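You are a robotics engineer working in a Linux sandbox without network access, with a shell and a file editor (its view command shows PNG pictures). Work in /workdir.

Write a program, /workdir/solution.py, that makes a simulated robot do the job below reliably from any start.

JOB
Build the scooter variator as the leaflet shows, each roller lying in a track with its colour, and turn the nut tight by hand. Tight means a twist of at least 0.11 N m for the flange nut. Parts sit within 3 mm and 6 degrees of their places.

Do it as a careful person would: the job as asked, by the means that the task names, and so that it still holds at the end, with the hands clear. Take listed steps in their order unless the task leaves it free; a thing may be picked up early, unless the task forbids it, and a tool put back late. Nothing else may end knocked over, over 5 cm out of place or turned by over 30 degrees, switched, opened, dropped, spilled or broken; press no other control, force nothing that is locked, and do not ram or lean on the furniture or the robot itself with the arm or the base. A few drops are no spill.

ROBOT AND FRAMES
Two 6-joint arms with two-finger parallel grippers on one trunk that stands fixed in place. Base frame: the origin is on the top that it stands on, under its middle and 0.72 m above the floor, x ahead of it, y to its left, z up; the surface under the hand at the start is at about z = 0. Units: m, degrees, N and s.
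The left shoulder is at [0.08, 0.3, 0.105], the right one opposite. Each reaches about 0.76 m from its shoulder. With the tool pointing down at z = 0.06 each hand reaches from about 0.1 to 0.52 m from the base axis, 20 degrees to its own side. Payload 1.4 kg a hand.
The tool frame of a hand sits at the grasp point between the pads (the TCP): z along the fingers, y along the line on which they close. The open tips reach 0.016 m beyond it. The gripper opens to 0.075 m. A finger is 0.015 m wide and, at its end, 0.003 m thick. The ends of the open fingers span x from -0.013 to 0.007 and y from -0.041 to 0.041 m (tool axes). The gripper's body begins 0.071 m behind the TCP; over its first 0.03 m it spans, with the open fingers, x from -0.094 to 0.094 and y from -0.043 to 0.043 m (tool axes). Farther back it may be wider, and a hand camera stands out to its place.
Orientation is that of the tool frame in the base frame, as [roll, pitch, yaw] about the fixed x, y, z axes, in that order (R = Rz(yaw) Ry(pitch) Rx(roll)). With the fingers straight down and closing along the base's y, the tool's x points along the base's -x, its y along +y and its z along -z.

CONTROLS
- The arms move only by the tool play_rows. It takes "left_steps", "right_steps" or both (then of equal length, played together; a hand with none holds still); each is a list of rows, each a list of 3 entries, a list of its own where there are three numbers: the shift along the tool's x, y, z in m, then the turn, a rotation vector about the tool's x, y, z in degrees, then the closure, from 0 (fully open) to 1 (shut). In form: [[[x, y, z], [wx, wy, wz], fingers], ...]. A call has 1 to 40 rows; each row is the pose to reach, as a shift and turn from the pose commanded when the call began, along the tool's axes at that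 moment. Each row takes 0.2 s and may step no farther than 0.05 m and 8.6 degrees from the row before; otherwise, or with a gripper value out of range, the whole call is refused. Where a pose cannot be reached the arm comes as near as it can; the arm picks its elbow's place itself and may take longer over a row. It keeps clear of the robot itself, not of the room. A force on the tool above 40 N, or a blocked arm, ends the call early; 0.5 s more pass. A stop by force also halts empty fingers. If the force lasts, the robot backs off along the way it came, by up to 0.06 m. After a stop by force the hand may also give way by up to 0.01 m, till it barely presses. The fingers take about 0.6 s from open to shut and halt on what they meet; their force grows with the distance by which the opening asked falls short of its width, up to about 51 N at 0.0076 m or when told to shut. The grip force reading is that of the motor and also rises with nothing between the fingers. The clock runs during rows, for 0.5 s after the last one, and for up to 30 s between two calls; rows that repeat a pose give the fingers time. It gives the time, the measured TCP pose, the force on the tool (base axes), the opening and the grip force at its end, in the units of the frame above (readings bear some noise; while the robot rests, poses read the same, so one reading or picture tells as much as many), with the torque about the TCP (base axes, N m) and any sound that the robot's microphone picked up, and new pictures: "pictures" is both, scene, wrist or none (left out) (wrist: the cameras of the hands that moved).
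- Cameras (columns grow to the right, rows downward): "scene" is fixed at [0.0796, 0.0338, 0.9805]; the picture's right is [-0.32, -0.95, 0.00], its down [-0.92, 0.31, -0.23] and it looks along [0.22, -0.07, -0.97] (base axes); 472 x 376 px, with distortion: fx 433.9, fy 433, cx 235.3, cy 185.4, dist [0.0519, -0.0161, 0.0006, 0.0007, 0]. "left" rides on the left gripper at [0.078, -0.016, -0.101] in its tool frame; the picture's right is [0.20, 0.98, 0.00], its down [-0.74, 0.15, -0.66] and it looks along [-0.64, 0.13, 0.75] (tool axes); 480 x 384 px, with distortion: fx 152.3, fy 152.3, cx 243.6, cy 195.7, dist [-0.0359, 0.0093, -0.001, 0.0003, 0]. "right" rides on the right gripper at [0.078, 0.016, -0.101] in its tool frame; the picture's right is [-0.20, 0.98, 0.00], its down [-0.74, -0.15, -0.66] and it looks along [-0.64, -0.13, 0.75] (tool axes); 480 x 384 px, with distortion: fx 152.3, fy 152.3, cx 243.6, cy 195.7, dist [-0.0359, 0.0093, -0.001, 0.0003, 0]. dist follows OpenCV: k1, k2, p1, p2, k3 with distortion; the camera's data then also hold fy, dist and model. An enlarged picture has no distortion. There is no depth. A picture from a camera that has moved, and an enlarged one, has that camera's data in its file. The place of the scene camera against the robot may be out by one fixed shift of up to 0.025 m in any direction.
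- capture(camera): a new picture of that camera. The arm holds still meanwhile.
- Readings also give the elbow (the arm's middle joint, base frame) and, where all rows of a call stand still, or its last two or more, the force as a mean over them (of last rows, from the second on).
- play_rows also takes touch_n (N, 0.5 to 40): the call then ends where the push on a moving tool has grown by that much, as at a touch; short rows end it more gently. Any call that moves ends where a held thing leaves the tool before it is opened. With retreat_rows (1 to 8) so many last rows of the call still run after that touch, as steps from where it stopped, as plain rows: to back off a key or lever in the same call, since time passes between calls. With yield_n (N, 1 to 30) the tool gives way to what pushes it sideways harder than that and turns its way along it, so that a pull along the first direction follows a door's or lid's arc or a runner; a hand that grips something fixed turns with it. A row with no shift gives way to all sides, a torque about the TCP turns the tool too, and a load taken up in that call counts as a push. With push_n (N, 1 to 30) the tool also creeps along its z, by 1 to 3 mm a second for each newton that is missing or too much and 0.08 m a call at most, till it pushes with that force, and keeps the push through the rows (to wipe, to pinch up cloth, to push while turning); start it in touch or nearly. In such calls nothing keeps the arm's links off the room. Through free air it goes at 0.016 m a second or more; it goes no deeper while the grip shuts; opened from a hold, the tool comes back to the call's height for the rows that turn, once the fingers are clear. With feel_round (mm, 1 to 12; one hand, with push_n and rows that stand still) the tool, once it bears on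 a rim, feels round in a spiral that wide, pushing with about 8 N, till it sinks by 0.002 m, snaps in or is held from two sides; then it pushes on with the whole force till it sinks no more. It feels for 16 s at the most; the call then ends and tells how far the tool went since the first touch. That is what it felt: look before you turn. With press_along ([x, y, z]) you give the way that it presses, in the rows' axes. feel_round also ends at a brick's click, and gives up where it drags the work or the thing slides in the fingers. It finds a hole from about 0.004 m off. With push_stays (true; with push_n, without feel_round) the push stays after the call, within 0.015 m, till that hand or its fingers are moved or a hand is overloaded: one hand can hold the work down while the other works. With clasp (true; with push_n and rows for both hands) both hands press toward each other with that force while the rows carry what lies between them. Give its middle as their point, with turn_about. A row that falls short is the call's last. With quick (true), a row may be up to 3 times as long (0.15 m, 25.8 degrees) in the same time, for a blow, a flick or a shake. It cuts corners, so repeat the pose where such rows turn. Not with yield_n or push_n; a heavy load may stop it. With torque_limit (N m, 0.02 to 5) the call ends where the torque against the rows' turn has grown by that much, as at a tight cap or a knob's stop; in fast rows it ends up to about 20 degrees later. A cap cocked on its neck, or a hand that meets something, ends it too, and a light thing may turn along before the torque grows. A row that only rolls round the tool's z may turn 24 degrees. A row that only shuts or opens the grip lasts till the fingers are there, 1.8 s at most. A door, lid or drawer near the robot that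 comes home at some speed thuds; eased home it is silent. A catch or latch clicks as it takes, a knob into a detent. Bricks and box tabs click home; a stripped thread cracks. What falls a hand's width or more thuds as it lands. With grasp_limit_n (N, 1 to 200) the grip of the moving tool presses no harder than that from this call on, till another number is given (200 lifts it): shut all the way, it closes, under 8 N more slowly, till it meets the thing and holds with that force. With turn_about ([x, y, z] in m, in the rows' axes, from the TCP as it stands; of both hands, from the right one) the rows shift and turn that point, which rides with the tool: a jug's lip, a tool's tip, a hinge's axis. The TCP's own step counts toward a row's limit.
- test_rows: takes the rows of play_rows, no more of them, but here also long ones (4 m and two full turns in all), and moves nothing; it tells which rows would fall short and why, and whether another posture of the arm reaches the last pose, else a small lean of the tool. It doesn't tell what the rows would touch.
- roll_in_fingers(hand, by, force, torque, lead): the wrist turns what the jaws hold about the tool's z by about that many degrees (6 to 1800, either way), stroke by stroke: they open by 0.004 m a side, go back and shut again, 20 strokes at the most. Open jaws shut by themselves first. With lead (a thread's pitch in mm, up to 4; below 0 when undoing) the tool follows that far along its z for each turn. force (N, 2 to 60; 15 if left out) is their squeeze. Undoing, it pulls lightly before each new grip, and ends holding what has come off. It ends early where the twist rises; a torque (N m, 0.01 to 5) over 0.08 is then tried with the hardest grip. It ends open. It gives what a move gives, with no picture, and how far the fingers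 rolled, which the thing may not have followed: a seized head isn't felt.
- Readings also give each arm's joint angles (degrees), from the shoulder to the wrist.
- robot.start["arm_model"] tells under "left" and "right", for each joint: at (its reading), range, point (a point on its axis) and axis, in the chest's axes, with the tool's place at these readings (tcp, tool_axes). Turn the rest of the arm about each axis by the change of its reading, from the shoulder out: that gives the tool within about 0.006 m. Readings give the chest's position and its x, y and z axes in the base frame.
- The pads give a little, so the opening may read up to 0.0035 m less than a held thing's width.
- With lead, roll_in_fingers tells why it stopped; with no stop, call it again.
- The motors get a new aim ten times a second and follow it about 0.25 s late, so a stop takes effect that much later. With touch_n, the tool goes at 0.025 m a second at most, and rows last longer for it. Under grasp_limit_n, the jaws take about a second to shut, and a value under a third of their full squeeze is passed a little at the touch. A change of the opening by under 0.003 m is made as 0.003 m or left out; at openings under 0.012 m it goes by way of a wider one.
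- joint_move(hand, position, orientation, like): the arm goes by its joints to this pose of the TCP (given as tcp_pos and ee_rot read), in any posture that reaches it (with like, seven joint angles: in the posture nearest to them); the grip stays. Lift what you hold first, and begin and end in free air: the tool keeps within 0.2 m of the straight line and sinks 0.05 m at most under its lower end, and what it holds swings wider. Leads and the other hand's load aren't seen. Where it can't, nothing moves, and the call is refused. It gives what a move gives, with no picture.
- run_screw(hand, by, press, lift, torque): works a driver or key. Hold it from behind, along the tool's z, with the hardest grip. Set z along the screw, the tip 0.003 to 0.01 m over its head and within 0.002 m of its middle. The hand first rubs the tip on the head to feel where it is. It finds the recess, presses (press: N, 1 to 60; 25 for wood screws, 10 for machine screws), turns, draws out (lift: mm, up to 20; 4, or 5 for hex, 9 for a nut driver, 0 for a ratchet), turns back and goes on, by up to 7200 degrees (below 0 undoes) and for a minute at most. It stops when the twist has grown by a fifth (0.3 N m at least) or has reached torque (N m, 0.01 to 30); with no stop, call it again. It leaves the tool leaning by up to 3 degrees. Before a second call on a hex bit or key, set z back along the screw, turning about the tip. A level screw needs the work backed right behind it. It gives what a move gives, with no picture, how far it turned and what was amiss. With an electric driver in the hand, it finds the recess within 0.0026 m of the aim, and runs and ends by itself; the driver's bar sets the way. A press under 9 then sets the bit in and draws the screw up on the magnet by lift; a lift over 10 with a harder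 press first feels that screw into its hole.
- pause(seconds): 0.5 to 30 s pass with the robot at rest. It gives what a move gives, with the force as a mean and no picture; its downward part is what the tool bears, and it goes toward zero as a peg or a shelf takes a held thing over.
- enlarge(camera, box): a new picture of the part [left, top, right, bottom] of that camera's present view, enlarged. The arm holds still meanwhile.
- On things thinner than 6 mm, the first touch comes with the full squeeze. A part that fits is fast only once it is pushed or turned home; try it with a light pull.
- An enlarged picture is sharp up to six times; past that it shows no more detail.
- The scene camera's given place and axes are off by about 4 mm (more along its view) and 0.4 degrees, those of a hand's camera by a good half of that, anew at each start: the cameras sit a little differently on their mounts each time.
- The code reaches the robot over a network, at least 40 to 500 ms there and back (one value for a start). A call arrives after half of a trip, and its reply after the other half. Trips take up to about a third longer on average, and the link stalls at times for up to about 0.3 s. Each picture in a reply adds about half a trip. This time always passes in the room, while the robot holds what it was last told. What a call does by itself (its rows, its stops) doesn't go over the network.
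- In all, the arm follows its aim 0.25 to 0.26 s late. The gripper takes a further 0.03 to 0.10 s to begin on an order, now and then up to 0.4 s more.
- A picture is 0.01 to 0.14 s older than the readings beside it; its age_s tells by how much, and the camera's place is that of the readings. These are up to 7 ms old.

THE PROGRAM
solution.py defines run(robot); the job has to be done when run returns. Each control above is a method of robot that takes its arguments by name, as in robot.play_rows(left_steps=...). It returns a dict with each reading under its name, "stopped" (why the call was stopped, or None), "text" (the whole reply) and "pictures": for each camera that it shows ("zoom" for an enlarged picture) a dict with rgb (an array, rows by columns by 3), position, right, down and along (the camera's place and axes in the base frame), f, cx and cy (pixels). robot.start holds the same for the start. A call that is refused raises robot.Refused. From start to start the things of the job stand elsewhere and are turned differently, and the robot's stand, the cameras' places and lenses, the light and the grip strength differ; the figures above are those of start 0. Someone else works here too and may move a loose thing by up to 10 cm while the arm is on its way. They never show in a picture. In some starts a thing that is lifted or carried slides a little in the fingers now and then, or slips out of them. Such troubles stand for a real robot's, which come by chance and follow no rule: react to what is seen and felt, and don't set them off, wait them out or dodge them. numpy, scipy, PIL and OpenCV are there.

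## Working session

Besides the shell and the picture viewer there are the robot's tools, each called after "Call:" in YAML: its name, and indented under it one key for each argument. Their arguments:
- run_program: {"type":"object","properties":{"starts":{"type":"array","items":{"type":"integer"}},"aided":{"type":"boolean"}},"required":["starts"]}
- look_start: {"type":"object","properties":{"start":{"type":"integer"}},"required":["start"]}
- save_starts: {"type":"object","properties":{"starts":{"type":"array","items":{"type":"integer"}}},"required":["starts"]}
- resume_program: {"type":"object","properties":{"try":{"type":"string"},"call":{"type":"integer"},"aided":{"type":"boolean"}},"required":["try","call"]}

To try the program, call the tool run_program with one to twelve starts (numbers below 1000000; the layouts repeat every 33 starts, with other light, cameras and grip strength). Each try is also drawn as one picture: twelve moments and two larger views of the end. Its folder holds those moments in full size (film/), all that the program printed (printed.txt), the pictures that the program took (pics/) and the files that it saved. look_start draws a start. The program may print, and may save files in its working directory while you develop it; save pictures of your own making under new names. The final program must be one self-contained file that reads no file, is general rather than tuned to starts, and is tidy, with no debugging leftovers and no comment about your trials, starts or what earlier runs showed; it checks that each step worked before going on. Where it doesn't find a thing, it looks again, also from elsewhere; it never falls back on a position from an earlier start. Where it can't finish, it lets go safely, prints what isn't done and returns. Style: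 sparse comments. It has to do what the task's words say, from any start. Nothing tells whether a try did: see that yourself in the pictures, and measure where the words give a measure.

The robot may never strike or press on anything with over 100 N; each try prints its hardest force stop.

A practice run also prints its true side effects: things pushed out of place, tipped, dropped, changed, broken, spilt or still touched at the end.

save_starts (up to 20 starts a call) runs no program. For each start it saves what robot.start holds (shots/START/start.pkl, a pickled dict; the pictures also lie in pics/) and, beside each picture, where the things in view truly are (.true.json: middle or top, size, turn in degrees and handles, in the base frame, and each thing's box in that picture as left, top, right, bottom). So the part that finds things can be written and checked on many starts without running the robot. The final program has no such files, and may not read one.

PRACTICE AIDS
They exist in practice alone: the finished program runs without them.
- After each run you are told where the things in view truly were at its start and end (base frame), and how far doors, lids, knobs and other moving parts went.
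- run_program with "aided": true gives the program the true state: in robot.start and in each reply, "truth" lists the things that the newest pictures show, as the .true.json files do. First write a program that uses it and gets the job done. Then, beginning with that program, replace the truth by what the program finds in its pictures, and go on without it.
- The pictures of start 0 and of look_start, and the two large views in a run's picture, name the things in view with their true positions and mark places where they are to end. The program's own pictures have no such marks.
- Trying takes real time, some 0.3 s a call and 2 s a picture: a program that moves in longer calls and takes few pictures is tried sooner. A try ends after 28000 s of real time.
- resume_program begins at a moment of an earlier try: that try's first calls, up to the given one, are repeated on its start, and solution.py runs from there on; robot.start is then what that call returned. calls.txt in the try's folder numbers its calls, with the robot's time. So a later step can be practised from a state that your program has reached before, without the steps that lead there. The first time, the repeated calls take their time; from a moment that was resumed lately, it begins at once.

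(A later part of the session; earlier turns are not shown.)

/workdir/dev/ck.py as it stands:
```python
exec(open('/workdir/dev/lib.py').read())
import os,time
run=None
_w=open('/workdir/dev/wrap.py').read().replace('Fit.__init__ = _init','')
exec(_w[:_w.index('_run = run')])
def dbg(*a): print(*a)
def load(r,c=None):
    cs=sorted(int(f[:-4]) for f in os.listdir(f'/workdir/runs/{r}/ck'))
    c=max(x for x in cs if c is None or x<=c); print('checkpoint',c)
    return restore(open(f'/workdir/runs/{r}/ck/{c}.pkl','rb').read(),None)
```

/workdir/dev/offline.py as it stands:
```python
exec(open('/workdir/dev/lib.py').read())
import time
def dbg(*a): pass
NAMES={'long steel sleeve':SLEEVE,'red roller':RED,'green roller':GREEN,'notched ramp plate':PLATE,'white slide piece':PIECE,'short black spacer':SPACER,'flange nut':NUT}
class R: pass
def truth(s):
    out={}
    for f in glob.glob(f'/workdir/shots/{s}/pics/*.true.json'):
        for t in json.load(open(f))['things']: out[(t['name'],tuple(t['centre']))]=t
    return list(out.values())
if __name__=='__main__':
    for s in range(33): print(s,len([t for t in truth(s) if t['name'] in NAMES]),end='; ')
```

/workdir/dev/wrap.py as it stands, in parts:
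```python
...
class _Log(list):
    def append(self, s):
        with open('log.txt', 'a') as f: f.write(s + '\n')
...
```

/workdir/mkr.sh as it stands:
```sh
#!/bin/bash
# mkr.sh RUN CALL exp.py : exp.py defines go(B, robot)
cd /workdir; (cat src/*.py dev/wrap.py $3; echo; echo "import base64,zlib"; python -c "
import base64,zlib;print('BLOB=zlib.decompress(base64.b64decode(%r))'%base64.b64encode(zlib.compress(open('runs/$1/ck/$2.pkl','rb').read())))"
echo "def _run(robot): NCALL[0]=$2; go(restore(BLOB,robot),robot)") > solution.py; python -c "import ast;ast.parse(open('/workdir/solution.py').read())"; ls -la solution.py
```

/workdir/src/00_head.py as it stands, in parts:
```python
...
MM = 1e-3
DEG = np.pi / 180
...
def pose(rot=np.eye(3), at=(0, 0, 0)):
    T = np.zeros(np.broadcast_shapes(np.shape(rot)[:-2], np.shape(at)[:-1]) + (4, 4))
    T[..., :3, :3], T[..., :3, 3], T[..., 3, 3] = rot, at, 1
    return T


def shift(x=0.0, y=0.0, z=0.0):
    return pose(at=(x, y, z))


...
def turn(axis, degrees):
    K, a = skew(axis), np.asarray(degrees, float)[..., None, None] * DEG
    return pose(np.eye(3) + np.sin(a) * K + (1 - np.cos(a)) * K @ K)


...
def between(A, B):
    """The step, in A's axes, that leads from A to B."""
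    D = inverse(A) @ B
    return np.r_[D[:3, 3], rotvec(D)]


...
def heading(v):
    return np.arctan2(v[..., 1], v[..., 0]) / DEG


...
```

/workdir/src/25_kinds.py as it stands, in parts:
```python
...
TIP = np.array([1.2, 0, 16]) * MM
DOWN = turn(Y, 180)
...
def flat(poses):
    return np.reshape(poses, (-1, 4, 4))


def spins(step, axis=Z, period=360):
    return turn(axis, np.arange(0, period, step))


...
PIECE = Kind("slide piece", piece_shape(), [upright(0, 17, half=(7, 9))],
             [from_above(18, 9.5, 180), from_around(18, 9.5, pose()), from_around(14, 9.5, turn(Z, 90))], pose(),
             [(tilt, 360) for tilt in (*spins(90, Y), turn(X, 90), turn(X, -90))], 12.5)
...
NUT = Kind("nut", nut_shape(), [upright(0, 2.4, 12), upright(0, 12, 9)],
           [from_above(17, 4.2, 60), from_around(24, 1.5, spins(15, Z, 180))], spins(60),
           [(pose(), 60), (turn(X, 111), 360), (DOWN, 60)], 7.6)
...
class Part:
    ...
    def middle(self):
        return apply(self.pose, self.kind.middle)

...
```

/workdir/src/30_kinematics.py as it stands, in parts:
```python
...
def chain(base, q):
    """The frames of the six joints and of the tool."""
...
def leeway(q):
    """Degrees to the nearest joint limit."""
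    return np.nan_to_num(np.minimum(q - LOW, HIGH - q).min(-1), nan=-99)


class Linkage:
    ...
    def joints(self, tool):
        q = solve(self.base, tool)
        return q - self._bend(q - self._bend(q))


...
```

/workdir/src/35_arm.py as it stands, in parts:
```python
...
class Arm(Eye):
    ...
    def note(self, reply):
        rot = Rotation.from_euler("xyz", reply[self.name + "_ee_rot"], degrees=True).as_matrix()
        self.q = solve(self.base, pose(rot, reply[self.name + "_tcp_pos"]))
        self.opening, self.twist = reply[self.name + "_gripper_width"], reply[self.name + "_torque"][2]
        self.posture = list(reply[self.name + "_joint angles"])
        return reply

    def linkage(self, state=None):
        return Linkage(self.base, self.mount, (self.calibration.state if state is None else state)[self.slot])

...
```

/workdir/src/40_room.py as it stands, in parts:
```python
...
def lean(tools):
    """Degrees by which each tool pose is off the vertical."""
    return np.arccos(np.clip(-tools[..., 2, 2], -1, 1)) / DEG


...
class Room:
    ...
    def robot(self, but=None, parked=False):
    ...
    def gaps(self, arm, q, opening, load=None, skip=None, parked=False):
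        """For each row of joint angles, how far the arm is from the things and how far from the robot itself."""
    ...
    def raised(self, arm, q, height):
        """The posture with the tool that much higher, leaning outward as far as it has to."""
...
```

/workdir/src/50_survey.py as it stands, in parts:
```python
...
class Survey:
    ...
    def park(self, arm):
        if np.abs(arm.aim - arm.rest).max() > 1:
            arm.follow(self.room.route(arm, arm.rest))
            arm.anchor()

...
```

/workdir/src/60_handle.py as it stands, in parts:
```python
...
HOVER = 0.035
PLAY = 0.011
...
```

```bash
cd /workdir && export OMP_NUM_THREADS=1 && cat > exp/nb1.py <<'E'
exec(open('/workdir/dev/ck.py').read())
def table(B,part,arm,holds,width,n=8):
    tools=part.pose@holds
    q=np.array([arm.linkage().joints(shift(z=h)@tools) for h in (0,HOVER/2,HOVER)])
    lw=leeway(q).min(0); ok=lw>-3
    if not ok.any(): print('  none within limits'); return
    g=np.min([B.room.gaps(arm,l[ok],width+PLAY,skip=part,parked=True) for l in q],0)/MM
    sc=np.minimum(np.minimum(g[0]*3,g[1]),lw[ok]*3)
    for i in np.argsort(-sc)[:n]: print('  things %.1f own %.1f leeway %.1f lean %.0f'%(g[0,i],g[1,i],lw[ok][i],lean(tools[ok][i])),q[0][ok][i].round())
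for run,k in ('028_start28',PIECE),('028_start15',NUT):
    B=load(run)
    for p in B.room.loose:
        if p.kind is k:
            print(k.name,p.middle()*1e3,heading(p.pose[:3,0]))
            for arm in B.arms:
                for g in k.grips:
                    print(arm.name,g.width); table(B,p,arm,g.holds,g.width,4)
E
python exp/nb1.py
```

```text
checkpoint 626
slide piece [703.01 413.82   8.5 ] -46.31584432159787
left 0.018000000000000002
  none within limits
left 0.018000000000000002
  things -66.3 own 88.7 leeway 15.4 lean 80 [ 24.  71. -41.  -6.  68.  25.]
  things -90.3 own 89.7 leeway 16.7 lean 90 [ 25.  75. -34. -45.  71.  -2.]
  things -111.8 own 83.2 leeway 9.7 lean 100 [ 25.  90. -48. -75.  69. -30.]
left 0.014
  things -13.7 own 85.1 leeway 23.1 lean 60 [  2.  58. -31.   7. -35. -26.]
  things -40.5 own 84.2 leeway 39.1 lean 70 [  0.  55. -17. -16. -40. -20.]
  things -66.3 own 84.3 leeway 44.6 lean 80 [ -1.  57.  -9. -38. -43. -11.]
  things -90.3 own 85.4 leeway 27.7 lean 90 [ -2.  62.  -6. -60. -45.  -2.]
right 0.018000000000000002
  none within limits
right 0.018000000000000002
  none within limits
right 0.014
  none within limits
checkpoint 754
nut [ 106.88 -231.1     6.  ] 22.984776193681466
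left 0.017
  things 4.3 own -2.3 leeway 7.4 lean 40 [-69.  63. -44.  67.  40. -93.]
  things 4.2 own -5.9 leeway 0.7 lean 30 [-71.  62. -48.  71.  30. -95.]
  things 4.2 own -16.8 leeway 51.6 lean 40 [-83.  34.  -2.  15.   9.  10.]
  things 4.2 own -26.9 leeway 32.4 lean 30 [-84.  42. -19.  35.   6.  10.]
left 0.024
  things -2.8 own -7.0 leeway 3.2 lean 30 [-72.  63. -47.  69.  30. -95.]
  things -2.8 own -8.1 leeway 4.5 lean 30 [ -72.   49.  -20.   48.   28. -113.]
  things -3.4 own -5.0 leeway 9.2 lean 40 [-69.  64. -43.  66.  40. -93.]
  things -3.4 own -8.1 leeway 4.8 lean 40 [ -70.   49.  -14.   38.   38. -113.]
right 0.017
  things 4.3 own 2.7 leeway 10.0 lean 40 [35. 18. 42. 69. -8.  4.]
  things 4.3 own 1.1 leeway 13.2 lean 30 [36.  6. 47. 65. -7.  6.]
  things 4.3 own -1.3 leeway 14.4 lean 40 [ -7.   6.  56.  63. -19.  19.]
  things 4.3 own -4.9 leeway 14.8 lean 30 [ -3.  -7.  60.  62. -17.  26.]
right 0.024
  things -0.5 own -0.6 leeway 20.0 lean 0 [ 39. -32.  63.  59.  -1.  27.]
  things -1.4 own 4.1 leeway 19.3 lean 10 [ 33. -19.  59.  59.  -5.  20.]
  things -1.4 own -1.9 leeway 18.7 lean 10 [ 26. -22.  61.  59.  -6.  28.]
  things -2.2 own 4.3 leeway 17.8 lean 20 [29. -7. 55. 60. -8. 15.]
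```

```bash
cd /workdir && export OMP_NUM_THREADS=1 && grep -v '^fit\|^twist\|^stroke' runs/028_start28/log.txt | cut -c1-150 | grep -n 'ident\|SETBACK\|plan\|CHECK' | tail -60
```

```text
25:CHECK calls 102 built 0 cpu 21
37:CHECK calls 160 built 1 cpu 26
38:plan red roller 1.5 right lean 0.0 tilt 0.0
46:CHECK calls 177 built 1 cpu 29
58:CHECK calls 208 built 2 cpu 33
59:plan red roller 1.7 right lean 0.0 tilt 0.0
67:CHECK calls 227 built 2 cpu 35
77:CHECK calls 251 built 3 cpu 41
78:plan red roller 2.3 left lean 0.0 tilt 0.0
86:CHECK calls 270 built 3 cpu 43
94:CHECK calls 296 built 4 cpu 46
95:plan green roller 2.3 left lean 0.0 tilt 0.0
103:CHECK calls 313 built 4 cpu 48
111:CHECK calls 337 built 5 cpu 51
112:plan green roller 2.9 left lean 0.0 tilt 0.0
120:CHECK calls 355 built 5 cpu 53
132:CHECK calls 400 built 6 cpu 59
133:plan green roller 3.8 right lean 30.0 tilt 0.0
141:CHECK calls 419 built 6 cpu 62
149:CHECK calls 436 built 7 cpu 65
150:plan ramp plate 1.1 right lean 0.0 tilt 0.0
158:CHECK calls 453 built 7 cpu 67
167:CHECK calls 493 built 8 cpu 72
168:plan slide piece 1.5 right lean 0.0 tilt 0.0
176:CHECK calls 509 built 8 cpu 76
184:CHECK calls 543 built 9 cpu 79
185:plan slide piece 1.5 right lean 0.0 tilt 0.0
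193:CHECK calls 558 built 9 cpu 83
203:CHECK calls 595 built 10 cpu 86
204:SETBACK the slide piece is out of reach call 595 tip [244.14 -97.02  86.04] fixture [285.9  -98.14]
205:CHECK calls 600 built 10 cpu 87
206:SETBACK the slide piece is out of reach call 600 tip [ 148.8  -448.73  186.62] fixture [285.9  -98.14]
207:CHECK calls 603 built 10 cpu 87
208:SETBACK the slide piece is out of reach call 603 tip [ 149.17 -449.22  186.84] fixture [285.9  -98.14]
209:CHECK calls 606 built 10 cpu 87
210:SETBACK the slide piece is out of reach call 606 tip [ 149.07 -449.12  186.93] fixture [285.9  -98.14]
211:CHECK calls 609 built 10 cpu 88
212:SETBACK the slide piece is out of reach call 609 tip [ 149.07 -449.12  186.93] fixture [285.9  -98.14]
213:CHECK calls 612 built 10 cpu 88
214:SETBACK the slide piece is out of reach call 612 tip [ 149.07 -449.21  187.03] fixture [285.9  -98.14]
215:CHECK calls 615 built 10 cpu 88
216:SETBACK the slide piece is out of reach call 615 tip [ 149.16 -449.22  187.04] fixture [285.9  -98.14]
217:CHECK calls 618 built 10 cpu 89
218:SETBACK the slide piece is out of reach call 618 tip [ 149.16 -449.22  187.04] fixture [285.9  -98.14]
219:CHECK calls 619 built 10 cpu 89
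220:SETBACK the slide piece is out of reach call 619 tip [ 149.16 -449.22  187.04] fixture [285.9  -98.14]
221:CHECK calls 620 built 10 cpu 90
222:SETBACK the slide piece is out of reach call 620 tip [ 149.16 -449.22  187.04] fixture [285.9  -98.14]
223:CHECK calls 621 built 10 cpu 90
224:SETBACK the slide piece is out of reach call 621 tip [ 149.16 -449.22  187.04] fixture [285.9  -98.14]
225:CHECK calls 622 built 10 cpu 90
226:SETBACK the slide piece is out of reach call 622 tip [ 149.16 -449.22  187.04] fixture [285.9  -98.14]
227:CHECK calls 623 built 10 cpu 91
228:SETBACK the slide piece is out of reach call 623 tip [ 149.16 -449.22  187.04] fixture [285.9  -98.14]
229:CHECK calls 624 built 10 cpu 91
230:SETBACK the slide piece is out of reach call 624 tip [ 149.16 -449.22  187.04] fixture [285.9  -98.14]
231:CHECK calls 625 built 10 cpu 91
232:SETBACK the slide piece is out of reach call 625 tip [ 149.16 -449.22  187.04] fixture [285.9  -98.14]
233:CHECK calls 626 built 10 cpu 92
234:SETBACK the slide piece is out of reach call 626 tip [ 149.16 -449.22  187.04] fixture [285.9  -98.14]
```

```bash
cd /workdir && export OMP_NUM_THREADS=1 && grep -v '^fit\|^twist\|^stroke' runs/028_start28/log.txt | cut -c1-150 | grep -n 'ident\|dots'; ls runs/028_start28/pics | grep scene.png | head; python - <<'E'
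exec(open('/workdir/dev/offline.py').read())
for t in truth(28): print(t['name'],np.round(t['centre'],3),round(t['yaw']))
E
```

```text
1:ident scene red roller 0.67 contrast 1.00 tilt 0.0 [192.81 137.97  19.15]
2:ident scene red roller 0.69 contrast 1.00 tilt 0.0 [219.13 186.43  19.15]
3:ident scene red roller 0.67 contrast 1.00 tilt 0.0 [166.57  89.55  19.15]
4:ident scene green roller 0.77 contrast 1.00 tilt 0.0 [384.54 109.72  19.15]
5:ident scene green roller 0.76 contrast 1.00 tilt 0.0 [362.25 159.96  19.15]
6:ident scene green roller 0.73 contrast 1.00 tilt 0.0 [339.49 210.21  19.15]
7:ident scene ramp plate 0.97 contrast 0.90 tilt 0.0 [ 395.96 -383.8     7.15]
8:ident scene nut 0.91 contrast 1.00 tilt 0.0 [ 120.35 -207.11    6.  ]
9:ident scene slide piece 0.85 contrast 1.00 tilt 0.0 [ 436.5  -182.33    8.5 ]
10:ident scene slide piece 0.80 contrast 1.00 tilt 0.0 [ 421.34 -279.29    8.5 ]
11:ident scene sleeve 0.81 contrast 0.73 tilt 0.0 [470.81 -20.69  19.6 ]
12:ident scene spacer 0.87 contrast 1.00 tilt 0.0 [ 145.6  -261.08    4.  ]
13:ident right slide piece 1.00 contrast 0.71 tilt 0.0 [ 144.04 -336.36    8.5 ]
14:ident right slide piece 0.67 contrast 0.77 tilt 0.0 [703.01 413.82   8.5 ]
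15:dots [ 10.6  -10.33   7.45  -8.27  11.   -10.83] []
000_scene.png
022_scene.png
068_scene.png
649_scene.png
652_scene.png
655_scene.png
658_scene.png
661_scene.png
664_scene.png
667_scene.png
0 13; 1 13; 2 13; 3 13; 4 13; 5 13; 6 13; 7 13; 8 13; 9 13; 10 12; 11 13; 12 13; 13 13; 14 13; 15 13; 16 13; 17 13; 18 13; 19 12; 20 12; 21 12; 22 13; 23 13; 24 13; 25 13; 26 13; 27 12; 28 12; 29 12; 30 13; 31 13; 32 13; long steel sleeve [ 0.481 -0.023  0.019] -19
red roller [0.23  0.185 0.019] 151
red roller [0.204 0.137 0.019] 151
red roller [0.177 0.089 0.019] 151
green roller [0.351 0.208 0.019] -156
green roller [0.373 0.158 0.019] -156
green roller [0.395 0.108 0.019] -156
notched ramp plate [ 0.404 -0.385  0.006] -152
white slide piece [ 0.446 -0.184  0.009] -154
white slide piece [ 0.43  -0.281  0.009] -125
short black spacer [ 0.154 -0.261  0.004] -9
flange nut [ 0.13  -0.207  0.006] -156
grooved roller strip [0.373 0.158 0.006] -66
grooved roller strip [0.204 0.137 0.006] -119
belt spray can [0.675 0.4   0.095] -65
leaflet [ 0.622 -0.077  0.133] -93
```

```bash
cd /workdir && export OMP_NUM_THREADS=1 && python - <<'E'
exec(open('/workdir/exp/nb1.py').read().split('for run,k in')[0])
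B=load('028_start28')
p=Part(PIECE,shift(.144,-.33636)@turn(Z,-149)@PIECE.lies[0][0]); B.room.loose=[x for x in B.room.loose if x.kind is not PIECE]+[p]
for arm in B.arms:
    for g in PIECE.grips:
        print(arm.name,g.width); table(B,p,arm,g.holds,g.width,4)
E
```

```text
checkpoint 626
left 0.018000000000000002
  none within limits
left 0.018000000000000002
  things -90.3 own 13.5 leeway 5.5 lean 90 [-67.  83. -51. -41.  82.  -6.]
left 0.014
  things 4.1 own -53.2 leeway 16.9 lean 50 [-87.  56. -35.  18. -21. -21.]
  things -13.7 own -60.6 leeway 38.0 lean 60 [-89.  50. -17.  -5. -25. -18.]
  things -40.5 own -50.7 leeway 51.4 lean 70 [-90.  49.  -5. -26. -28. -14.]
  things -66.3 own -48.5 leeway 41.4 lean 80 [-91.  51.   2. -47. -31.  -8.]
right 0.018000000000000002
  things 9.5 own 1.8 leeway 18.6 lean 0 [ -6. -32.  60.  60.   1. -35.]
  things 9.6 own -0.6 leeway 10.8 lean 40 [ 11.  14.  44.  68.  14. -14.]
  things 9.5 own -4.7 leeway 17.5 lean 10 [  2. -20.  57.  61.   6. -28.]
  things 9.6 own -5.3 leeway 13.4 lean 30 [  9.   3.  49.  65.  12. -18.]
right 0.018000000000000002
  things 7.5 own 1.3 leeway 19.1 lean 0 [ -6. -32.  61.  60.   1. -35.]
  things 4.6 own -1.2 leeway 12.1 lean 40 [ 11.  15.  45.  67.  14. -14.]
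  things 6.6 own -5.2 leeway 18.2 lean 10 [  1. -20.  57.  60.   6. -28.]
  things 5.2 own -6.1 leeway 14.6 lean 30 [  9.   4.  49.  64.  12. -18.]
right 0.014
  things 5.2 own 17.8 leeway 13.8 lean 30 [-44.   7.  46.  65.  -6.  15.]
  things 4.6 own 22.6 leeway 10.7 lean 40 [-46.  18.  42.  69.  -7.  12.]
  things 5.8 own 13.4 leeway 16.5 lean 20 [-42.  -5.  51.  62.  -4.  17.]
  things 6.6 own 10.6 leeway 18.7 lean 10 [-39. -17.  56.  60.  -2.  21.]
```

```bash
cd /workdir && ls -t exp | head -20; grep -l test_rows exp/* | head; tail -40 $(grep -l test_rows exp/*.py | head -1); grep -v '^fit\|^twist\|^stroke\|^ident' runs/028_start15/log.txt | cut -c1-330 | grep -m8 -B3 -A2 REFUSED
```

```text
nb1.py
ed1.py
reach.py
fixtures.pkl
lay.py
sc5.py
sc4.py
sc.pkl
sc3.py
sc2.py
sc.py
tr2.py
a3.py
x_cross.py
a2.py
a1.py
d2.py
tr.py
d1.py
k1.py
exp/tr.py
exp/tr2.py
def go(B, robot):
    a=B.arms[1]; rng=np.random.default_rng(0)
    a.note(robot.pause(seconds=.5)); a.aim=a.q; a.anchor()
    a.follow([B.room.raised(a,a.q,.1)])
    out=[]
    for k in range(260):
        r=rng.uniform(.08,.2); sw=rng.uniform(20,70); 
        T=shift(*a.base[:2,3],rng.uniform(.018,.06))@turn(Z,sw)@shift(r)@turn(Z,rng.uniform(-110,110))@DOWN@turn(Y,rng.choice(PITCHES))
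        q=solve(a.base,T)
        if leeway(q)<2: continue
        here=chain(a.base,a.aim)[-1]
        mid=chain(a.base,np.r_[q[0],-10,20,70,q[4]/2,q[5]])[-1]
        rows=[[s[:3].tolist(),(s[3:]/DEG).tolist(),.5] for s in [between(here,x) for x in (mid,shift(z=.03)@T,T)]]
        try: t=robot.test_rows(right_steps=rows)
        except robot.Refused as e: t={'text':'REFUSED '+str(e)}
        out.append((q,t))
    pickle.dump(out,open('tr.pkl','wb')); print(out[0][1])
seated spacer 0.79 86 [ 0.04 -0.42  0.13  0.07 -0.2  -0.  ] [ 0.04 -0.42 73.13] tilt 0.2
CHECK calls 640 built 12 cpu 94
plan nut 5.9 right lean 30.0 tilt 0.0
REFUSED clock: 666.1
left_tcp_pos: [0.1505, 0.4562, 0.2045]
left_ee_rot: [179.9, 20.1, -120.1]
--
SETBACK the right arm can't get there call 643 tip [ 111.26 -225.87   43.4 ] fixture [238.78   1.35]
CHECK calls 648 built 12 cpu 95
plan nut 7.4 right lean 30.0 tilt 0.0
REFUSED clock: 679.0
left_tcp_pos: [0.1505, 0.4562, 0.2045]
left_ee_rot: [179.9, 20.0, -120.1]
--
SETBACK the right arm can't get there call 651 tip [ 128.42 -237.62   47.56] fixture [238.78   1.35]
CHECK calls 656 built 12 cpu 97
plan nut 7.9 right lean 30.0 tilt 0.0
REFUSED clock: 690.5
left_tcp_pos: [0.1501, 0.456, 0.2047]
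left_ee_rot: [179.9, 20.0, -120.1]
--
SETBACK the right arm can't get there call 659 tip [ 112.49 -229.5    44.12] fixture [238.78   1.35]
CHECK calls 664 built 12 cpu 98
plan nut 9.4 right lean 30.0 tilt 0.0
REFUSED clock: 704.9
left_tcp_pos: [0.1501, 0.456, 0.2047]
left_ee_rot: [179.9, 20.0, -120.1]
--
SETBACK the right arm can't get there call 667 tip [ 128.31 -236.46   47.19] fixture [238.78   1.35]
CHECK calls 672 built 12 cpu 100
plan nut 9.9 right lean 30.0 tilt 0.0
REFUSED clock: 716.1
left_tcp_pos: [0.15, 0.456, 0.2047]
left_ee_rot: [179.9, 20.0, -120.1]
--
SETBACK the right arm can't get there call 675 tip [ 112.75 -228.74   43.85] fixture [238.78   1.35]
CHECK calls 680 built 12 cpu 102
plan nut 11.4 right lean 30.0 tilt 0.0
REFUSED clock: 730.4
left_tcp_pos: [0.15, 0.456, 0.2047]
left_ee_rot: [179.9, 20.0, -120.1]
--
SETBACK the right arm can't get there call 683 tip [ 129.71 -238.86   48.3 ] fixture [238.78   1.35]
CHECK calls 688 built 12 cpu 104
plan nut 11.9 right lean 30.0 tilt 0.0
REFUSED clock: 741.8
left_tcp_pos: [0.15, 0.456, 0.2047]
left_ee_rot: [179.9, 20.0, -120.1]
--
SETBACK the right arm can't get there call 691 tip [ 111.56 -228.95   42.64] fixture [238.78   1.35]
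CHECK calls 696 built 12 cpu 105
plan nut 13.4 right lean 30.0 tilt 0.0
REFUSED clock: 756.4
left_tcp_pos: [0.15, 0.456, 0.2046]
left_ee_rot: [179.9, 20.0, -120.1]
```

```bash
cd /workdir && export OMP_NUM_THREADS=1 && cat > exp/tr3.py <<'E'
def go(B, robot):
    for a in B.arms: a.note(robot.pause(seconds=.5))
    for a in B.arms: B.park(a)
    nut=[p for p in B.room.loose if p.kind is NUT][0]
    out=[]
    for a in B.arms[::-1]:
        holds=flat([spins(15)@shift(z=(4.2+5.3*abs(np.sin(p*DEG)))*MM)@DOWN@turn(Y,p)@shift(*-TIP) for p in range(-50,51,10)])
        tools=nut.pose@holds
        q=np.array([a.linkage().joints(shift(z=h)@tools) for h in (0.035,.02,.01,0)])
        ok=leeway(q).min(0)>0
        g=np.array([B.room.gaps(a,l[ok],.028,skip=nut,parked=True) for l in q])/MM
        for i,j in enumerate(np.flatnonzero(ok)):
            if g[:,0,i].min()<0 or g[:,1,i].min()<-25: continue
            here=chain(a.base,a.aim)[-1]; qq=q[0,j]
            mids=[np.r_[(a.aim[0]+qq[0])/2,-10,10,70,0,qq[5]/2],np.r_[qq[0],-10,10,70,qq[4]/2,qq[5]],B.room.raised(a,qq,.06)]
            rows=[[s[:3].tolist(),(s[3:]/DEG).tolist(),.63] for s in [between(here,chain(a.base,x)[-1]) for x in mids+list(q[:,j])]]
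            try: t=robot.test_rows(**{a.name+'_steps':rows})
            except robot.Refused as e: t={'text':'REFUSED '+str(e)}
            out.append((a.name,j,q[:,j],g[:,1,i],t['text']))
    pickle.dump(out,open('tr.pkl','wb')); print(len(out))
E
./mkr.sh 028_start15 640 exp/tr3.py
```

```text
-rw-r--r-- 1 agent agent 131963 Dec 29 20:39 solution.py
```

Call:
resume_program:
  try: "028_start15"
  call: 640

```text
start 15: the program ran to its end; ended at 671 s after 100 calls; force stops 0; side effects: none; picture: runs/030_start15/film.png
truly, at the start (base frame, m): long steel sleeve middle [0.356, -0.087, 0.019], turned -125.0 degrees; red roller middle [0.13, 0.196, 0.019], turned 155.0 degrees; red roller middle [0.107, 0.146, 0.019], turned 155.0 degrees; red roller middle [0.084, 0.096, 0.019], turned 155.0 degrees; green roller middle [0.401, 0.226, 0.019], turned 160.0 degrees; green roller middle [0.382, 0.174, 0.019], turned 160.0 degrees; green roller middle [0.363, 0.122, 0.019], turned 160.0 degrees; notched ramp plate middle [0.328, -0.263, 0.006], turned -94.0 degrees; white slide piece middle [0.214, 0.116, 0.009], turned -156.0 degrees; white slide piece middle [0.306, -0.13, 0.009], turned 72.0 degrees; white slide piece middle [0.362, -0.04, 0.009], turned 15.0 degrees; short black spacer middle [0.177, -0.162, 0.004], turned -146.0 degrees; flange nut middle [0.114, -0.233, 0.006], turned -127.0 degrees; grooved roller strip middle [0.382, 0.174, 0.006], turned -110.0 degrees; leaflet middle [0.554, -0.097, 0.133], turned -91.0 degrees; belt spray can middle [0.625, 0.5, 0.095], turned -65.0 degrees
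truly, at the end (base frame, m): green roller middle [0.245, 0.024, 0.053], turned 90.0 degrees; green roller middle [0.224, -0.013, 0.053], turned -150.0 degrees; green roller middle [0.266, -0.012, 0.053], turned -32.0 degrees; notched ramp plate middle [0.245, 0.0, 0.068], turned 150.0 degrees; white slide piece middle [0.266, 0.036, 0.067], turned 59.0 degrees; white slide piece middle [0.266, -0.036, 0.067], turned -61.0 degrees; white slide piece middle [0.204, 0.0, 0.067], turned -180.0 degrees; short black spacer middle [0.245, 0.0, 0.078], turned -26.0 degrees; grooved roller strip middle [0.106, 0.146, 0.006], turned -115.0 degrees; grooved roller strip middle [0.382, 0.174, 0.006], turned -110.0 degrees
96
```

```bash
cd /workdir && python - <<'E'
import pickle,numpy as np,re
np.set_printoptions(precision=0,suppress=True,linewidth=200)
o=pickle.load(open('runs/030_start15/tr.pkl','rb'))
print(o[0][4][:900])
for n,j,q,g,t in o:
    rows=re.findall(r'row (\d+) \(([^)]*)\)',t)
    print(n,'pitch',(j//24)*10-50,'spin',j%24*15,q[-1],g,'OK' if 'every row' in t else [(a,b[:46]) for a,b in rows][:2])
E
```

```text
right hand would fall short: row 2, 3, 4, 5, 6, 7 (row 2: joint 4 at its end (1 is at the shoulder); short by 0.169 m and 176.0 degrees; no clear posture reaches the last pose from here)
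right pitch -30 spin 105 [  21.  -40.   65.   74.  -29. -113.] [-11. -17. -19. -18.] []
right pitch -20 spin 0 [ 65. -56.  67.  63.  13.  37.] [-12. -19. -22. -23.] []
right pitch -20 spin 60 [ 49. -58.  67.  62. -11. -36.] [-11. -18. -21. -23.] []
right pitch -20 spin 75 [ 46. -54.  67.  63. -16. -54.] [-13. -20. -23. -23.] []
right pitch -20 spin 90 [ 44. -50.  66.  66. -19. -71.] [-12. -19. -21. -22.] []
right pitch -20 spin 105 [ 43. -46.  65.  68. -21. -88.] [ -9. -16. -18. -19.] []
right pitch -20 spin 120 [  43.  -42.   64.   71.  -20. -104.] [ -4. -10. -13. -15.] []
right pitch -20 spin 300 [ 69. -40.  63.  72.  18. 103.] [-11. -14. -18. -22.] []
right pitch -20 spin 315 [ 69. -44.  64.  69.  19.  88.] [-10. -17. -20. -21.] []
right pitch -20 spin 330 [ 69. -48.  65.  67.  19.  71.] [-14. -20. -23. -24.] []
right pitch -20 spin 345 [ 68. -52.  66.  65.  16.  54.] [-13. -21. -24. -25.] []
right pitch -10 spin 0 [ 52. -44.  64.  60.   4.  25.] [ -4.  -6.  -9. -12.] []
right pitch -10 spin 60 [ 59. -44.  64.  59.  -5. -27.] [-18. -20. -23. -25.] []
right pitch -10 spin 75 [ 61. -44.  64.  60.  -7. -40.] [ -4.  -8. -10. -13.] []
right pitch -10 spin 90 [ 63. -44.  64.  62.  -8. -54.] [ -7. -10. -12. -14.] []
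right pitch -10 spin 105 [ 64. -44.  64.  64. -10. -68.] [ -8. -14. -16. -19.] []
right pitch -10 spin 120 [ 64. -44.  64.  66. -10. -82.] [ -8. -14. -17. -22.] []
right pitch -10 spin 135 [ 65. -44.  64.  69. -11. -97.] [ -8. -14. -16. -22.] []
right pitch -10 spin 150 [  64.  -44.   64.   72.  -10. -113.] [ -9. -18. -21. -23.] []
right pitch -10 spin 285 [ 48. -44.  64.  71.   9.  96.] [-10. -16. -20. -22.] []
right pitch -10 spin 300 [ 48. -44.  64.  68.   9.  81.] [ -8. -15. -17. -18.] []
right pitch -10 spin 315 [ 48. -44.  64.  65.   9.  66.] [-10. -15. -18. -18.] []
right pitch -10 spin 330 [ 49. -44.  64.  63.   7.  52.] [-11. -13. -16. -17.] []
right pitch -10 spin 345 [ 50. -44.  64.  61.   6.  38.] [ -6. -10. -12. -13.] []
right pitch 0 spin 0 [ 45. -30.  61.  59.  -1.  18.] [ 0. -2. -5. -8.] []
right pitch 0 spin 75 [ 70. -31.  61.  59.  -1. -32.] [ -6.  -9. -12. -15.] []
right pitch 0 spin 90 [ 75. -33.  62.  60.  -1. -42.] [ -9. -13. -16. -19.] []
right pitch 0 spin 105 [ 79. -36.  63.  62.  -1. -53.] [-12. -17. -19. -22.] []
right pitch 0 spin 285 [ 26. -45.  66.  68.  -1.  74.] [-11. -18. -21. -21.] []
right pitch 0 spin 300 [ 28. -41.  65.  65.  -1.  61.] [ -9. -15. -17. -18.] []
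right pitch 0 spin 315 [ 31. -37.  64.  63.  -1.  50.] [ -8. -10. -12. -13.] []
right pitch 0 spin 330 [ 36. -34.  63.  61.  -1.  39.] [-6. -4. -6. -6.] []
right pitch 0 spin 345 [ 40. -32.  62.  60.  -1.  28.] [1. 3. 1. 1.] []
right pitch 10 spin 0 [ 40. -17.  56.  60.  -4.  13.] [ 2. -2. -4. -6.] []
right pitch 10 spin 15 [ 47. -16.  55.  60.  -3.   5.] [-13. -17. -20. -22.] []
right pitch 10 spin 75 [ 75. -19.  57.  60.   3. -26.] [ -7. -11. -14. -17.] []
right pitch 10 spin 90 [ 82. -21.  58.  60.   4. -34.] [-11. -15. -17. -21.] []
right pitch 10 spin 105 [ 89. -25.  60.  61.   6. -42.] [-16. -18. -21. -22.] []
right pitch 10 spin 285 [  7. -38.  66.  66.  -9.  55.] [-14. -20. -22. -22.] []
right pitch 10 spin 300 [ 14. -32.  64.  63.  -8.  46.] [ -7. -12. -14. -13.] []
right pitch 10 spin 315 [ 20. -27.  62.  62.  -8.  38.] [-5. -3. -4. -4.] []
right pitch 10 spin 330 [ 27. -23.  60.  61.  -6.  30.] [0. 6. 6. 6.] []
right pitch 10 spin 345 [ 34. -20.  58.  60.  -5.  21.] [7. 7. 6. 6.] OK
right pitch 20 spin 0 [38. -5. 52. 62. -6. 10.] [ 3.  1. -1. -2.] []
right pitch 20 spin 15 [46. -4. 50. 62. -4.  3.] [ -6.  -9. -11. -13.] []
right pitch 20 spin 30 [54. -3. 50. 63. -1. -3.] [-12. -16. -18. -20.] []
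right pitch 20 spin 45 [62. -3. 50. 63.  1. -9.] [-14. -17. -20. -22.] []
right pitch 20 spin 60 [ 71.  -4.  51.  62.   3. -16.] [ -9. -13. -15. -17.] []
right pitch 20 spin 75 [ 79.  -6.  52.  62.   6. -22.] [ -7. -11. -15. -18.] []
right pitch 20 spin 90 [ 87.  -9.  54.  62.   8. -29.] [-12. -15. -19. -21.] []
right pitch 20 spin 105 [ 96. -13.  57.  62.  10. -35.] [-18. -19. -21. -24.] []
right pitch 20 spin 285 [ -5. -26.  66.  64. -15.  41.] [-15. -19. -20. -18.] []
right pitch 20 spin 300 [  4. -20.  62.  62. -14.  35.] [-5. -7. -7. -6.] []
right pitch 20 spin 315 [ 13. -15.  59.  62. -12.  29.] [-1.  3.  3.  3.] []
right pitch 20 spin 330 [ 21. -10.  56.  62. -10.  23.] [7. 8. 8. 8.] [('5', "row 5: the arm would meet the robot's body; sh")]
right pitch 20 spin 345 [29. -7. 54. 62. -8. 16.] [6. 6. 6. 6.] []
right pitch 30 spin 0 [36.  7. 47. 65. -7.  7.] [3. 3. 3. 3.] []
right pitch 30 spin 15 [45.  8. 45. 66. -5.  2.] [ 0. -1. -1. -2.] []
right pitch 30 spin 30 [54.  9. 44. 66. -2. -3.] [-3. -5. -5. -6.] []
right pitch 30 spin 45 [63.  8. 45. 66.  1. -9.] [-4. -6. -7. -7.] []
right pitch 30 spin 60 [ 72.   7.  46.  66.   4. -14.] [ -5.  -9. -10. -10.] []
right pitch 30 spin 75 [ 81.   5.  47.  65.   7. -19.] [ -8. -12. -16. -19.] []
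right pitch 30 spin 90 [ 90.   3.  50.  64.  10. -24.] [-12. -17. -20. -20.] []
right pitch 30 spin 105 [100.  -1.  53.  63.  13. -29.] [-19. -21. -24. -24.] []
right pitch 30 spin 285 [-14. -13.  64.  63. -19.  31.] [-14. -15. -14. -10.] []
right pitch 30 spin 300 [ -3.  -7.  60.  62. -17.  27.] [-3. -1. -1. -1.] []
right pitch 30 spin 315 [  8.  -2.  56.  63. -15.  22.] [3. 3. 3. 3.] []
right pitch 30 spin 330 [ 17.   2.  52.  64. -13.  17.] [8. 8. 8. 8.] [('5', "row 5: the arm would meet the robot's body; sh")]
right pitch 30 spin 345 [ 27.   5.  49.  65. -10.  12.] [6. 6. 6. 6.] []
right pitch 40 spin 0 [35. 18. 42. 69. -9.  5.] [3. 3. 3. 3.] []
right pitch 40 spin 15 [44. 19. 40. 70. -5.  1.] [1. 1. 1. 0.] []
right pitch 40 spin 75 [ 83.  17.  43.  69.   9. -16.] [ -8. -13. -14. -14.] []
right pitch 40 spin 90 [ 93.  14.  46.  67.  12. -20.] [-13. -18. -18. -21.] []
right pitch 40 spin 285 [-19.   1.  62.  62. -21.  23.] [-9. -7. -4. -4.] []
right pitch 40 spin 300 [ -7.   6.  57.  63. -20.  20.] [-1. -1. -1. -1.] []
right pitch 40 spin 315 [  4.  10.  52.  64. -17.  17.] [3. 3. 3. 3.] []
right pitch 40 spin 330 [ 15.  13.  48.  66. -15.  13.] [8. 8. 8. 8.] []
right pitch 40 spin 345 [ 25.  16.  44.  68. -12.   9.] [7. 7. 7. 7.] []
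left pitch -50 spin 195 [-74.  45. -19.  38.  46.  58.] [-3. -3. -3. -3.] []
left pitch -50 spin 210 [-76.  37.  -2.  16.  37.  38.] [-5. -5. -5. -5.] []
left pitch -50 spin 225 [-79.  32.   8.   3.  26.  23.] [-6. -7. -7. -8.] []
left pitch -50 spin 240 [-82.  29.  13.  -4.  12.   9.] [ -8. -11. -13. -14.] []
left pitch -50 spin 255 [-86.  28.  15.  -6.  -3.  -3.] [-10. -16. -20. -22.] []
left pitch -40 spin 195 [-77.  48. -29.  49.  36.  59.] [-4. -6. -7. -7.] []
left pitch -40 spin 210 [-79.  41. -14.  32.  29.  41.] [-6. -7. -8. -9.] []
left pitch -40 spin 225 [-80.  36.  -6.  21.  20.  25.] [ -7.  -8.  -9. -10.] []
left pitch -40 spin 240 [-83.  34.  -1.  15.   9.  11.] [ -8. -11. -14. -16.] []
left pitch -40 spin 255 [-86.  33.   0.  14.  -2.  -3.] [-12. -15. -17. -22.] []
left pitch -30 spin 195 [-80.  54. -42.  61.  26.  59.] [-16. -15. -15. -14.] []
left pitch -30 spin 210 [-81.  48. -30.  48.  21.  42.] [-16. -14. -13. -14.] []
left pitch -30 spin 225 [-82.  44. -22.  39.  15.  26.] [-21. -18. -16. -14.] []
left pitch -30 spin 240 [-84.  42. -18.  35.   7.  11.] [-24. -22. -20. -18.] []
left pitch 30 spin 0 [-71.  62. -48.  71.  30. -94.] [-4. -4. -4. -4.] []
left pitch 30 spin 15 [ -72.   48.  -21.   50.   29. -112.] [-4. -4. -5. -5.] []
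left pitch 40 spin 0 [-69.  64. -45.  68.  40. -91.] [-2. -2. -2. -2.] []
left pitch 40 spin 15 [ -70.   48.  -14.   41.   38. -112.] [-4. -4. -4. -4.] []
```

```bash
cd /workdir && python - <<'E'
import pickle,numpy as np,re
np.set_printoptions(precision=0,suppress=True,linewidth=200)
o=pickle.load(open('runs/030_start15/tr.pkl','rb'))
for n,j,q,g,t in o:
    if g.min()>-8: print(n,'p',(j//24)*10-50,'s',j%24*15,q[-1],g,t[28:200])
E
```

```text
right p 0 s 0 [ 45. -30.  61.  59.  -1.  18.] [ 0. -2. -5. -8.]  row 4, 5, 6, 7 (row 4: the arm would meet the robot's body; short by 0.019 m and 0.0 degrees; no clear posture reaches the last pose from here; it does with the tool turne
right p 0 s 330 [ 36. -34.  63.  61.  -1.  39.] [-6. -4. -6. -6.]  row 4, 5, 6, 7 (row 4: the arm would meet the robot's body; short by 0.044 m and 0.0 degrees; no clear posture reaches the last pose from here; it does with the tool turne
right p 0 s 345 [ 40. -32.  62.  60.  -1.  28.] [1. 3. 1. 1.]  row 4, 5, 6, 7 (row 4: the arm would meet the robot's body; short by 0.026 m and 0.0 degrees; no clear posture reaches the last pose from here; it does with the tool turne
right p 10 s 0 [ 40. -17.  56.  60.  -4.  13.] [ 2. -2. -4. -6.]  row 4, 5, 6, 7 (row 4: the arm would meet the robot's body; short by 0.018 m and 0.0 degrees; no clear posture reaches the last pose from here; it does with the tool turne
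right p 10 s 315 [ 20. -27.  62.  62.  -8.  38.] [-5. -3. -4. -4.]  row 4, 5, 6, 7 (row 4: the arm would meet the robot's body; short by 0.041 m and 0.0 degrees; no clear posture reaches the last pose from here; it does with the tool turne
right p 10 s 330 [ 27. -23.  60.  61.  -6.  30.] [0. 6. 6. 6.]  row 4, 5, 6, 7 (row 4: the arm would meet the robot's body; short by 0.032 m and 0.0 degrees; no clear posture reaches the last pose from here; it does with the tool turne
right p 10 s 345 [ 34. -20.  58.  60.  -5.  21.] [7. 7. 6. 6.] 
right p 20 s 0 [38. -5. 52. 62. -6. 10.] [ 3.  1. -1. -2.]  row 4, 5, 6, 7 (row 4: the arm would meet the robot's body; short by 0.016 m and 1.0 degrees; another posture of the arm reaches the last pose)
right p 20 s 300 [  4. -20.  62.  62. -14.  35.] [-5. -7. -7. -6.]  row 4, 5, 6, 7 (row 4: the arm would meet the robot's body; short by 0.052 m and 11.0 degrees; no clear posture reaches the last pose from here; it does with the tool turn
right p 20 s 315 [ 13. -15.  59.  62. -12.  29.] [-1.  3.  3.  3.]  row 4, 5, 6, 7 (row 4: the arm would meet the robot's body; short by 0.041 m and 4.0 degrees; no clear posture reaches the last pose from here; it does with the tool turne
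right p 20 s 330 [ 21. -10.  56.  62. -10.  23.] [7. 8. 8. 8.]  row 5 (row 5: the arm would meet the robot's body; short by 0.008 m and 0.0 degrees; another posture of the arm reaches the last pose)
right p 20 s 345 [29. -7. 54. 62. -8. 16.] [6. 6. 6. 6.]  row 4, 5, 6, 7 (row 4: the arm would meet the robot's body; short by 0.013 m and 1.0 degrees; another posture of the arm reaches the last pose)
right p 30 s 0 [36.  7. 47. 65. -7.  7.] [3. 3. 3. 3.]  row 4, 5, 6, 7 (row 4: the arm would meet the robot's body; short by 0.015 m and 3.0 degrees; another posture of the arm reaches the last pose)
right p 30 s 15 [45.  8. 45. 66. -5.  2.] [ 0. -1. -1. -2.]  row 4, 5, 6, 7 (row 4: the arm would meet the robot's body; short by 0.017 m and 4.0 degrees; no clear posture reaches the last pose from here; it does with the tool turne
right p 30 s 30 [54.  9. 44. 66. -2. -3.] [-3. -5. -5. -6.]  row 4, 5, 6, 7 (row 4: the arm would meet the robot's body; short by 0.019 m and 5.0 degrees; no clear posture reaches the last pose from here; it does with the tool turne
right p 30 s 45 [63.  8. 45. 66.  1. -9.] [-4. -6. -7. -7.]  row 4, 5, 6, 7 (row 4: the arm would meet the robot's body; short by 0.021 m and 5.0 degrees; no clear posture reaches the last pose from here; it does with the tool turne
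right p 30 s 300 [ -3.  -7.  60.  62. -17.  27.] [-3. -1. -1. -1.]  row 4, 5, 6, 7 (row 4: the arm would meet the robot's body; short by 0.057 m and 21.0 degrees; no clear posture reaches the last pose from here; it does with the tool turn
right p 30 s 315 [  8.  -2.  56.  63. -15.  22.] [3. 3. 3. 3.]  row 4, 5, 6, 7 (row 4: the arm would meet the robot's body; short by 0.037 m and 10.0 degrees; another posture of the arm reaches the last pose)
right p 30 s 330 [ 17.   2.  52.  64. -13.  17.] [8. 8. 8. 8.]  row 5 (row 5: the arm would meet the robot's body; short by 0.01 m and 0.0 degrees; another posture of the arm reaches the last pose)
right p 30 s 345 [ 27.   5.  49.  65. -10.  12.] [6. 6. 6. 6.]  row 4, 5, 6, 7 (row 4: the arm would meet the robot's body; short by 0.006 m and 1.0 degrees; another posture of the arm reaches the last pose)
right p 40 s 0 [35. 18. 42. 69. -9.  5.] [3. 3. 3. 3.]  row 4, 5, 6, 7 (row 4: the arm would meet the robot's body; short by 0.014 m and 5.0 degrees; another posture of the arm reaches the last pose)
right p 40 s 15 [44. 19. 40. 70. -5.  1.] [1. 1. 1. 0.]  row 4, 5, 6, 7 (row 4: the arm would meet the robot's body; short by 0.016 m and 6.0 degrees; another posture of the arm reaches the last pose)
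right p 40 s 300 [ -7.   6.  57.  63. -20.  20.] [-1. -1. -1. -1.]  row 4, 5, 6, 7 (row 4: the arm would meet the robot's body; short by 0.06 m and 28.0 degrees; another posture of the arm reaches the last pose)
right p 40 s 315 [  4.  10.  52.  64. -17.  17.] [3. 3. 3. 3.]  row 4, 5, 6, 7 (row 4: the arm would meet the robot's body; short by 0.017 m and 6.0 degrees; another posture of the arm reaches the last pose)
right p 40 s 330 [ 15.  13.  48.  66. -15.  13.] [8. 8. 8. 8.]  row 4, 5, 6, 7 (row 4: the arm would meet the robot's body; short by 0.008 m and 3.0 degrees; another posture of the arm reaches the last pose)
right p 40 s 345 [ 25.  16.  44.  68. -12.   9.] [7. 7. 7. 7.]  row 4, 5 (row 4: the arm would meet the robot's body; short by 0.005 m and 2.0 degrees; another posture of the arm reaches the last pose)
left p -50 s 195 [-74.  45. -19.  38.  46.  58.] [-3. -3. -3. -3.] row 2, 4, 5, 6, 7 (row 2: joint 4 at its end (1 is at the shoulder); short by 0.259 m and 195.0 degrees; no clear posture reaches the last pose from here)
left p -50 s 210 [-76.  37.  -2.  16.  37.  38.] [-5. -5. -5. -5.] row 3, 4, 5, 6, 7 (row 3: joint 4 at its end (1 is at the shoulder); short by 0.189 m and 245.0 degrees; no clear posture reaches the last pose from here)
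left p -50 s 225 [-79.  32.   8.   3.  26.  23.] [-6. -7. -7. -8.] row 4, 5, 6, 7 (row 4: the arm would meet the robot's body; short by 0.005 m and 0.0 degrees; no clear posture reaches the last pose from here)
left p -40 s 195 [-77.  48. -29.  49.  36.  59.] [-4. -6. -7. -7.] row 2, 3, 4, 5, 6, 7 (row 2: joint 4 at its end (1 is at the shoulder); short by 0.252 m and 191.0 degrees; no clear posture reaches the last pose from here)
left p 30 s 0 [-71.  62. -48.  71.  30. -94.] [-4. -4. -4. -4.] row 4, 5, 6, 7 (row 4: the arm would meet the robot's body; short by 0.009 m and 1.0 degrees; no clear posture reaches the last pose from here; it does with the tool turned
left p 30 s 15 [ -72.   48.  -21.   50.   29. -112.] [-4. -4. -5. -5.] row 4, 5, 6, 7 (row 4: the arm would meet the robot's body; short by 0.01 m and 0.0 degrees; no clear posture reaches the last pose from here)
left p 40 s 0 [-69.  64. -45.  68.  40. -91.] [-2. -2. -2. -2.] row 4, 5, 6, 7 (row 4: the arm would meet the robot's body; short by 0.01 m and 1.0 degrees; another posture of the arm reaches the last pose)
left p 40 s 15 [ -70.   48.  -14.   41.   38. -112.] [-4. -4. -4. -4.] row 4, 5, 6, 7 (row 4: the arm would meet the robot's body; short by 0.011 m and 0.0 degrees; no clear posture reaches the last pose from here)
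```

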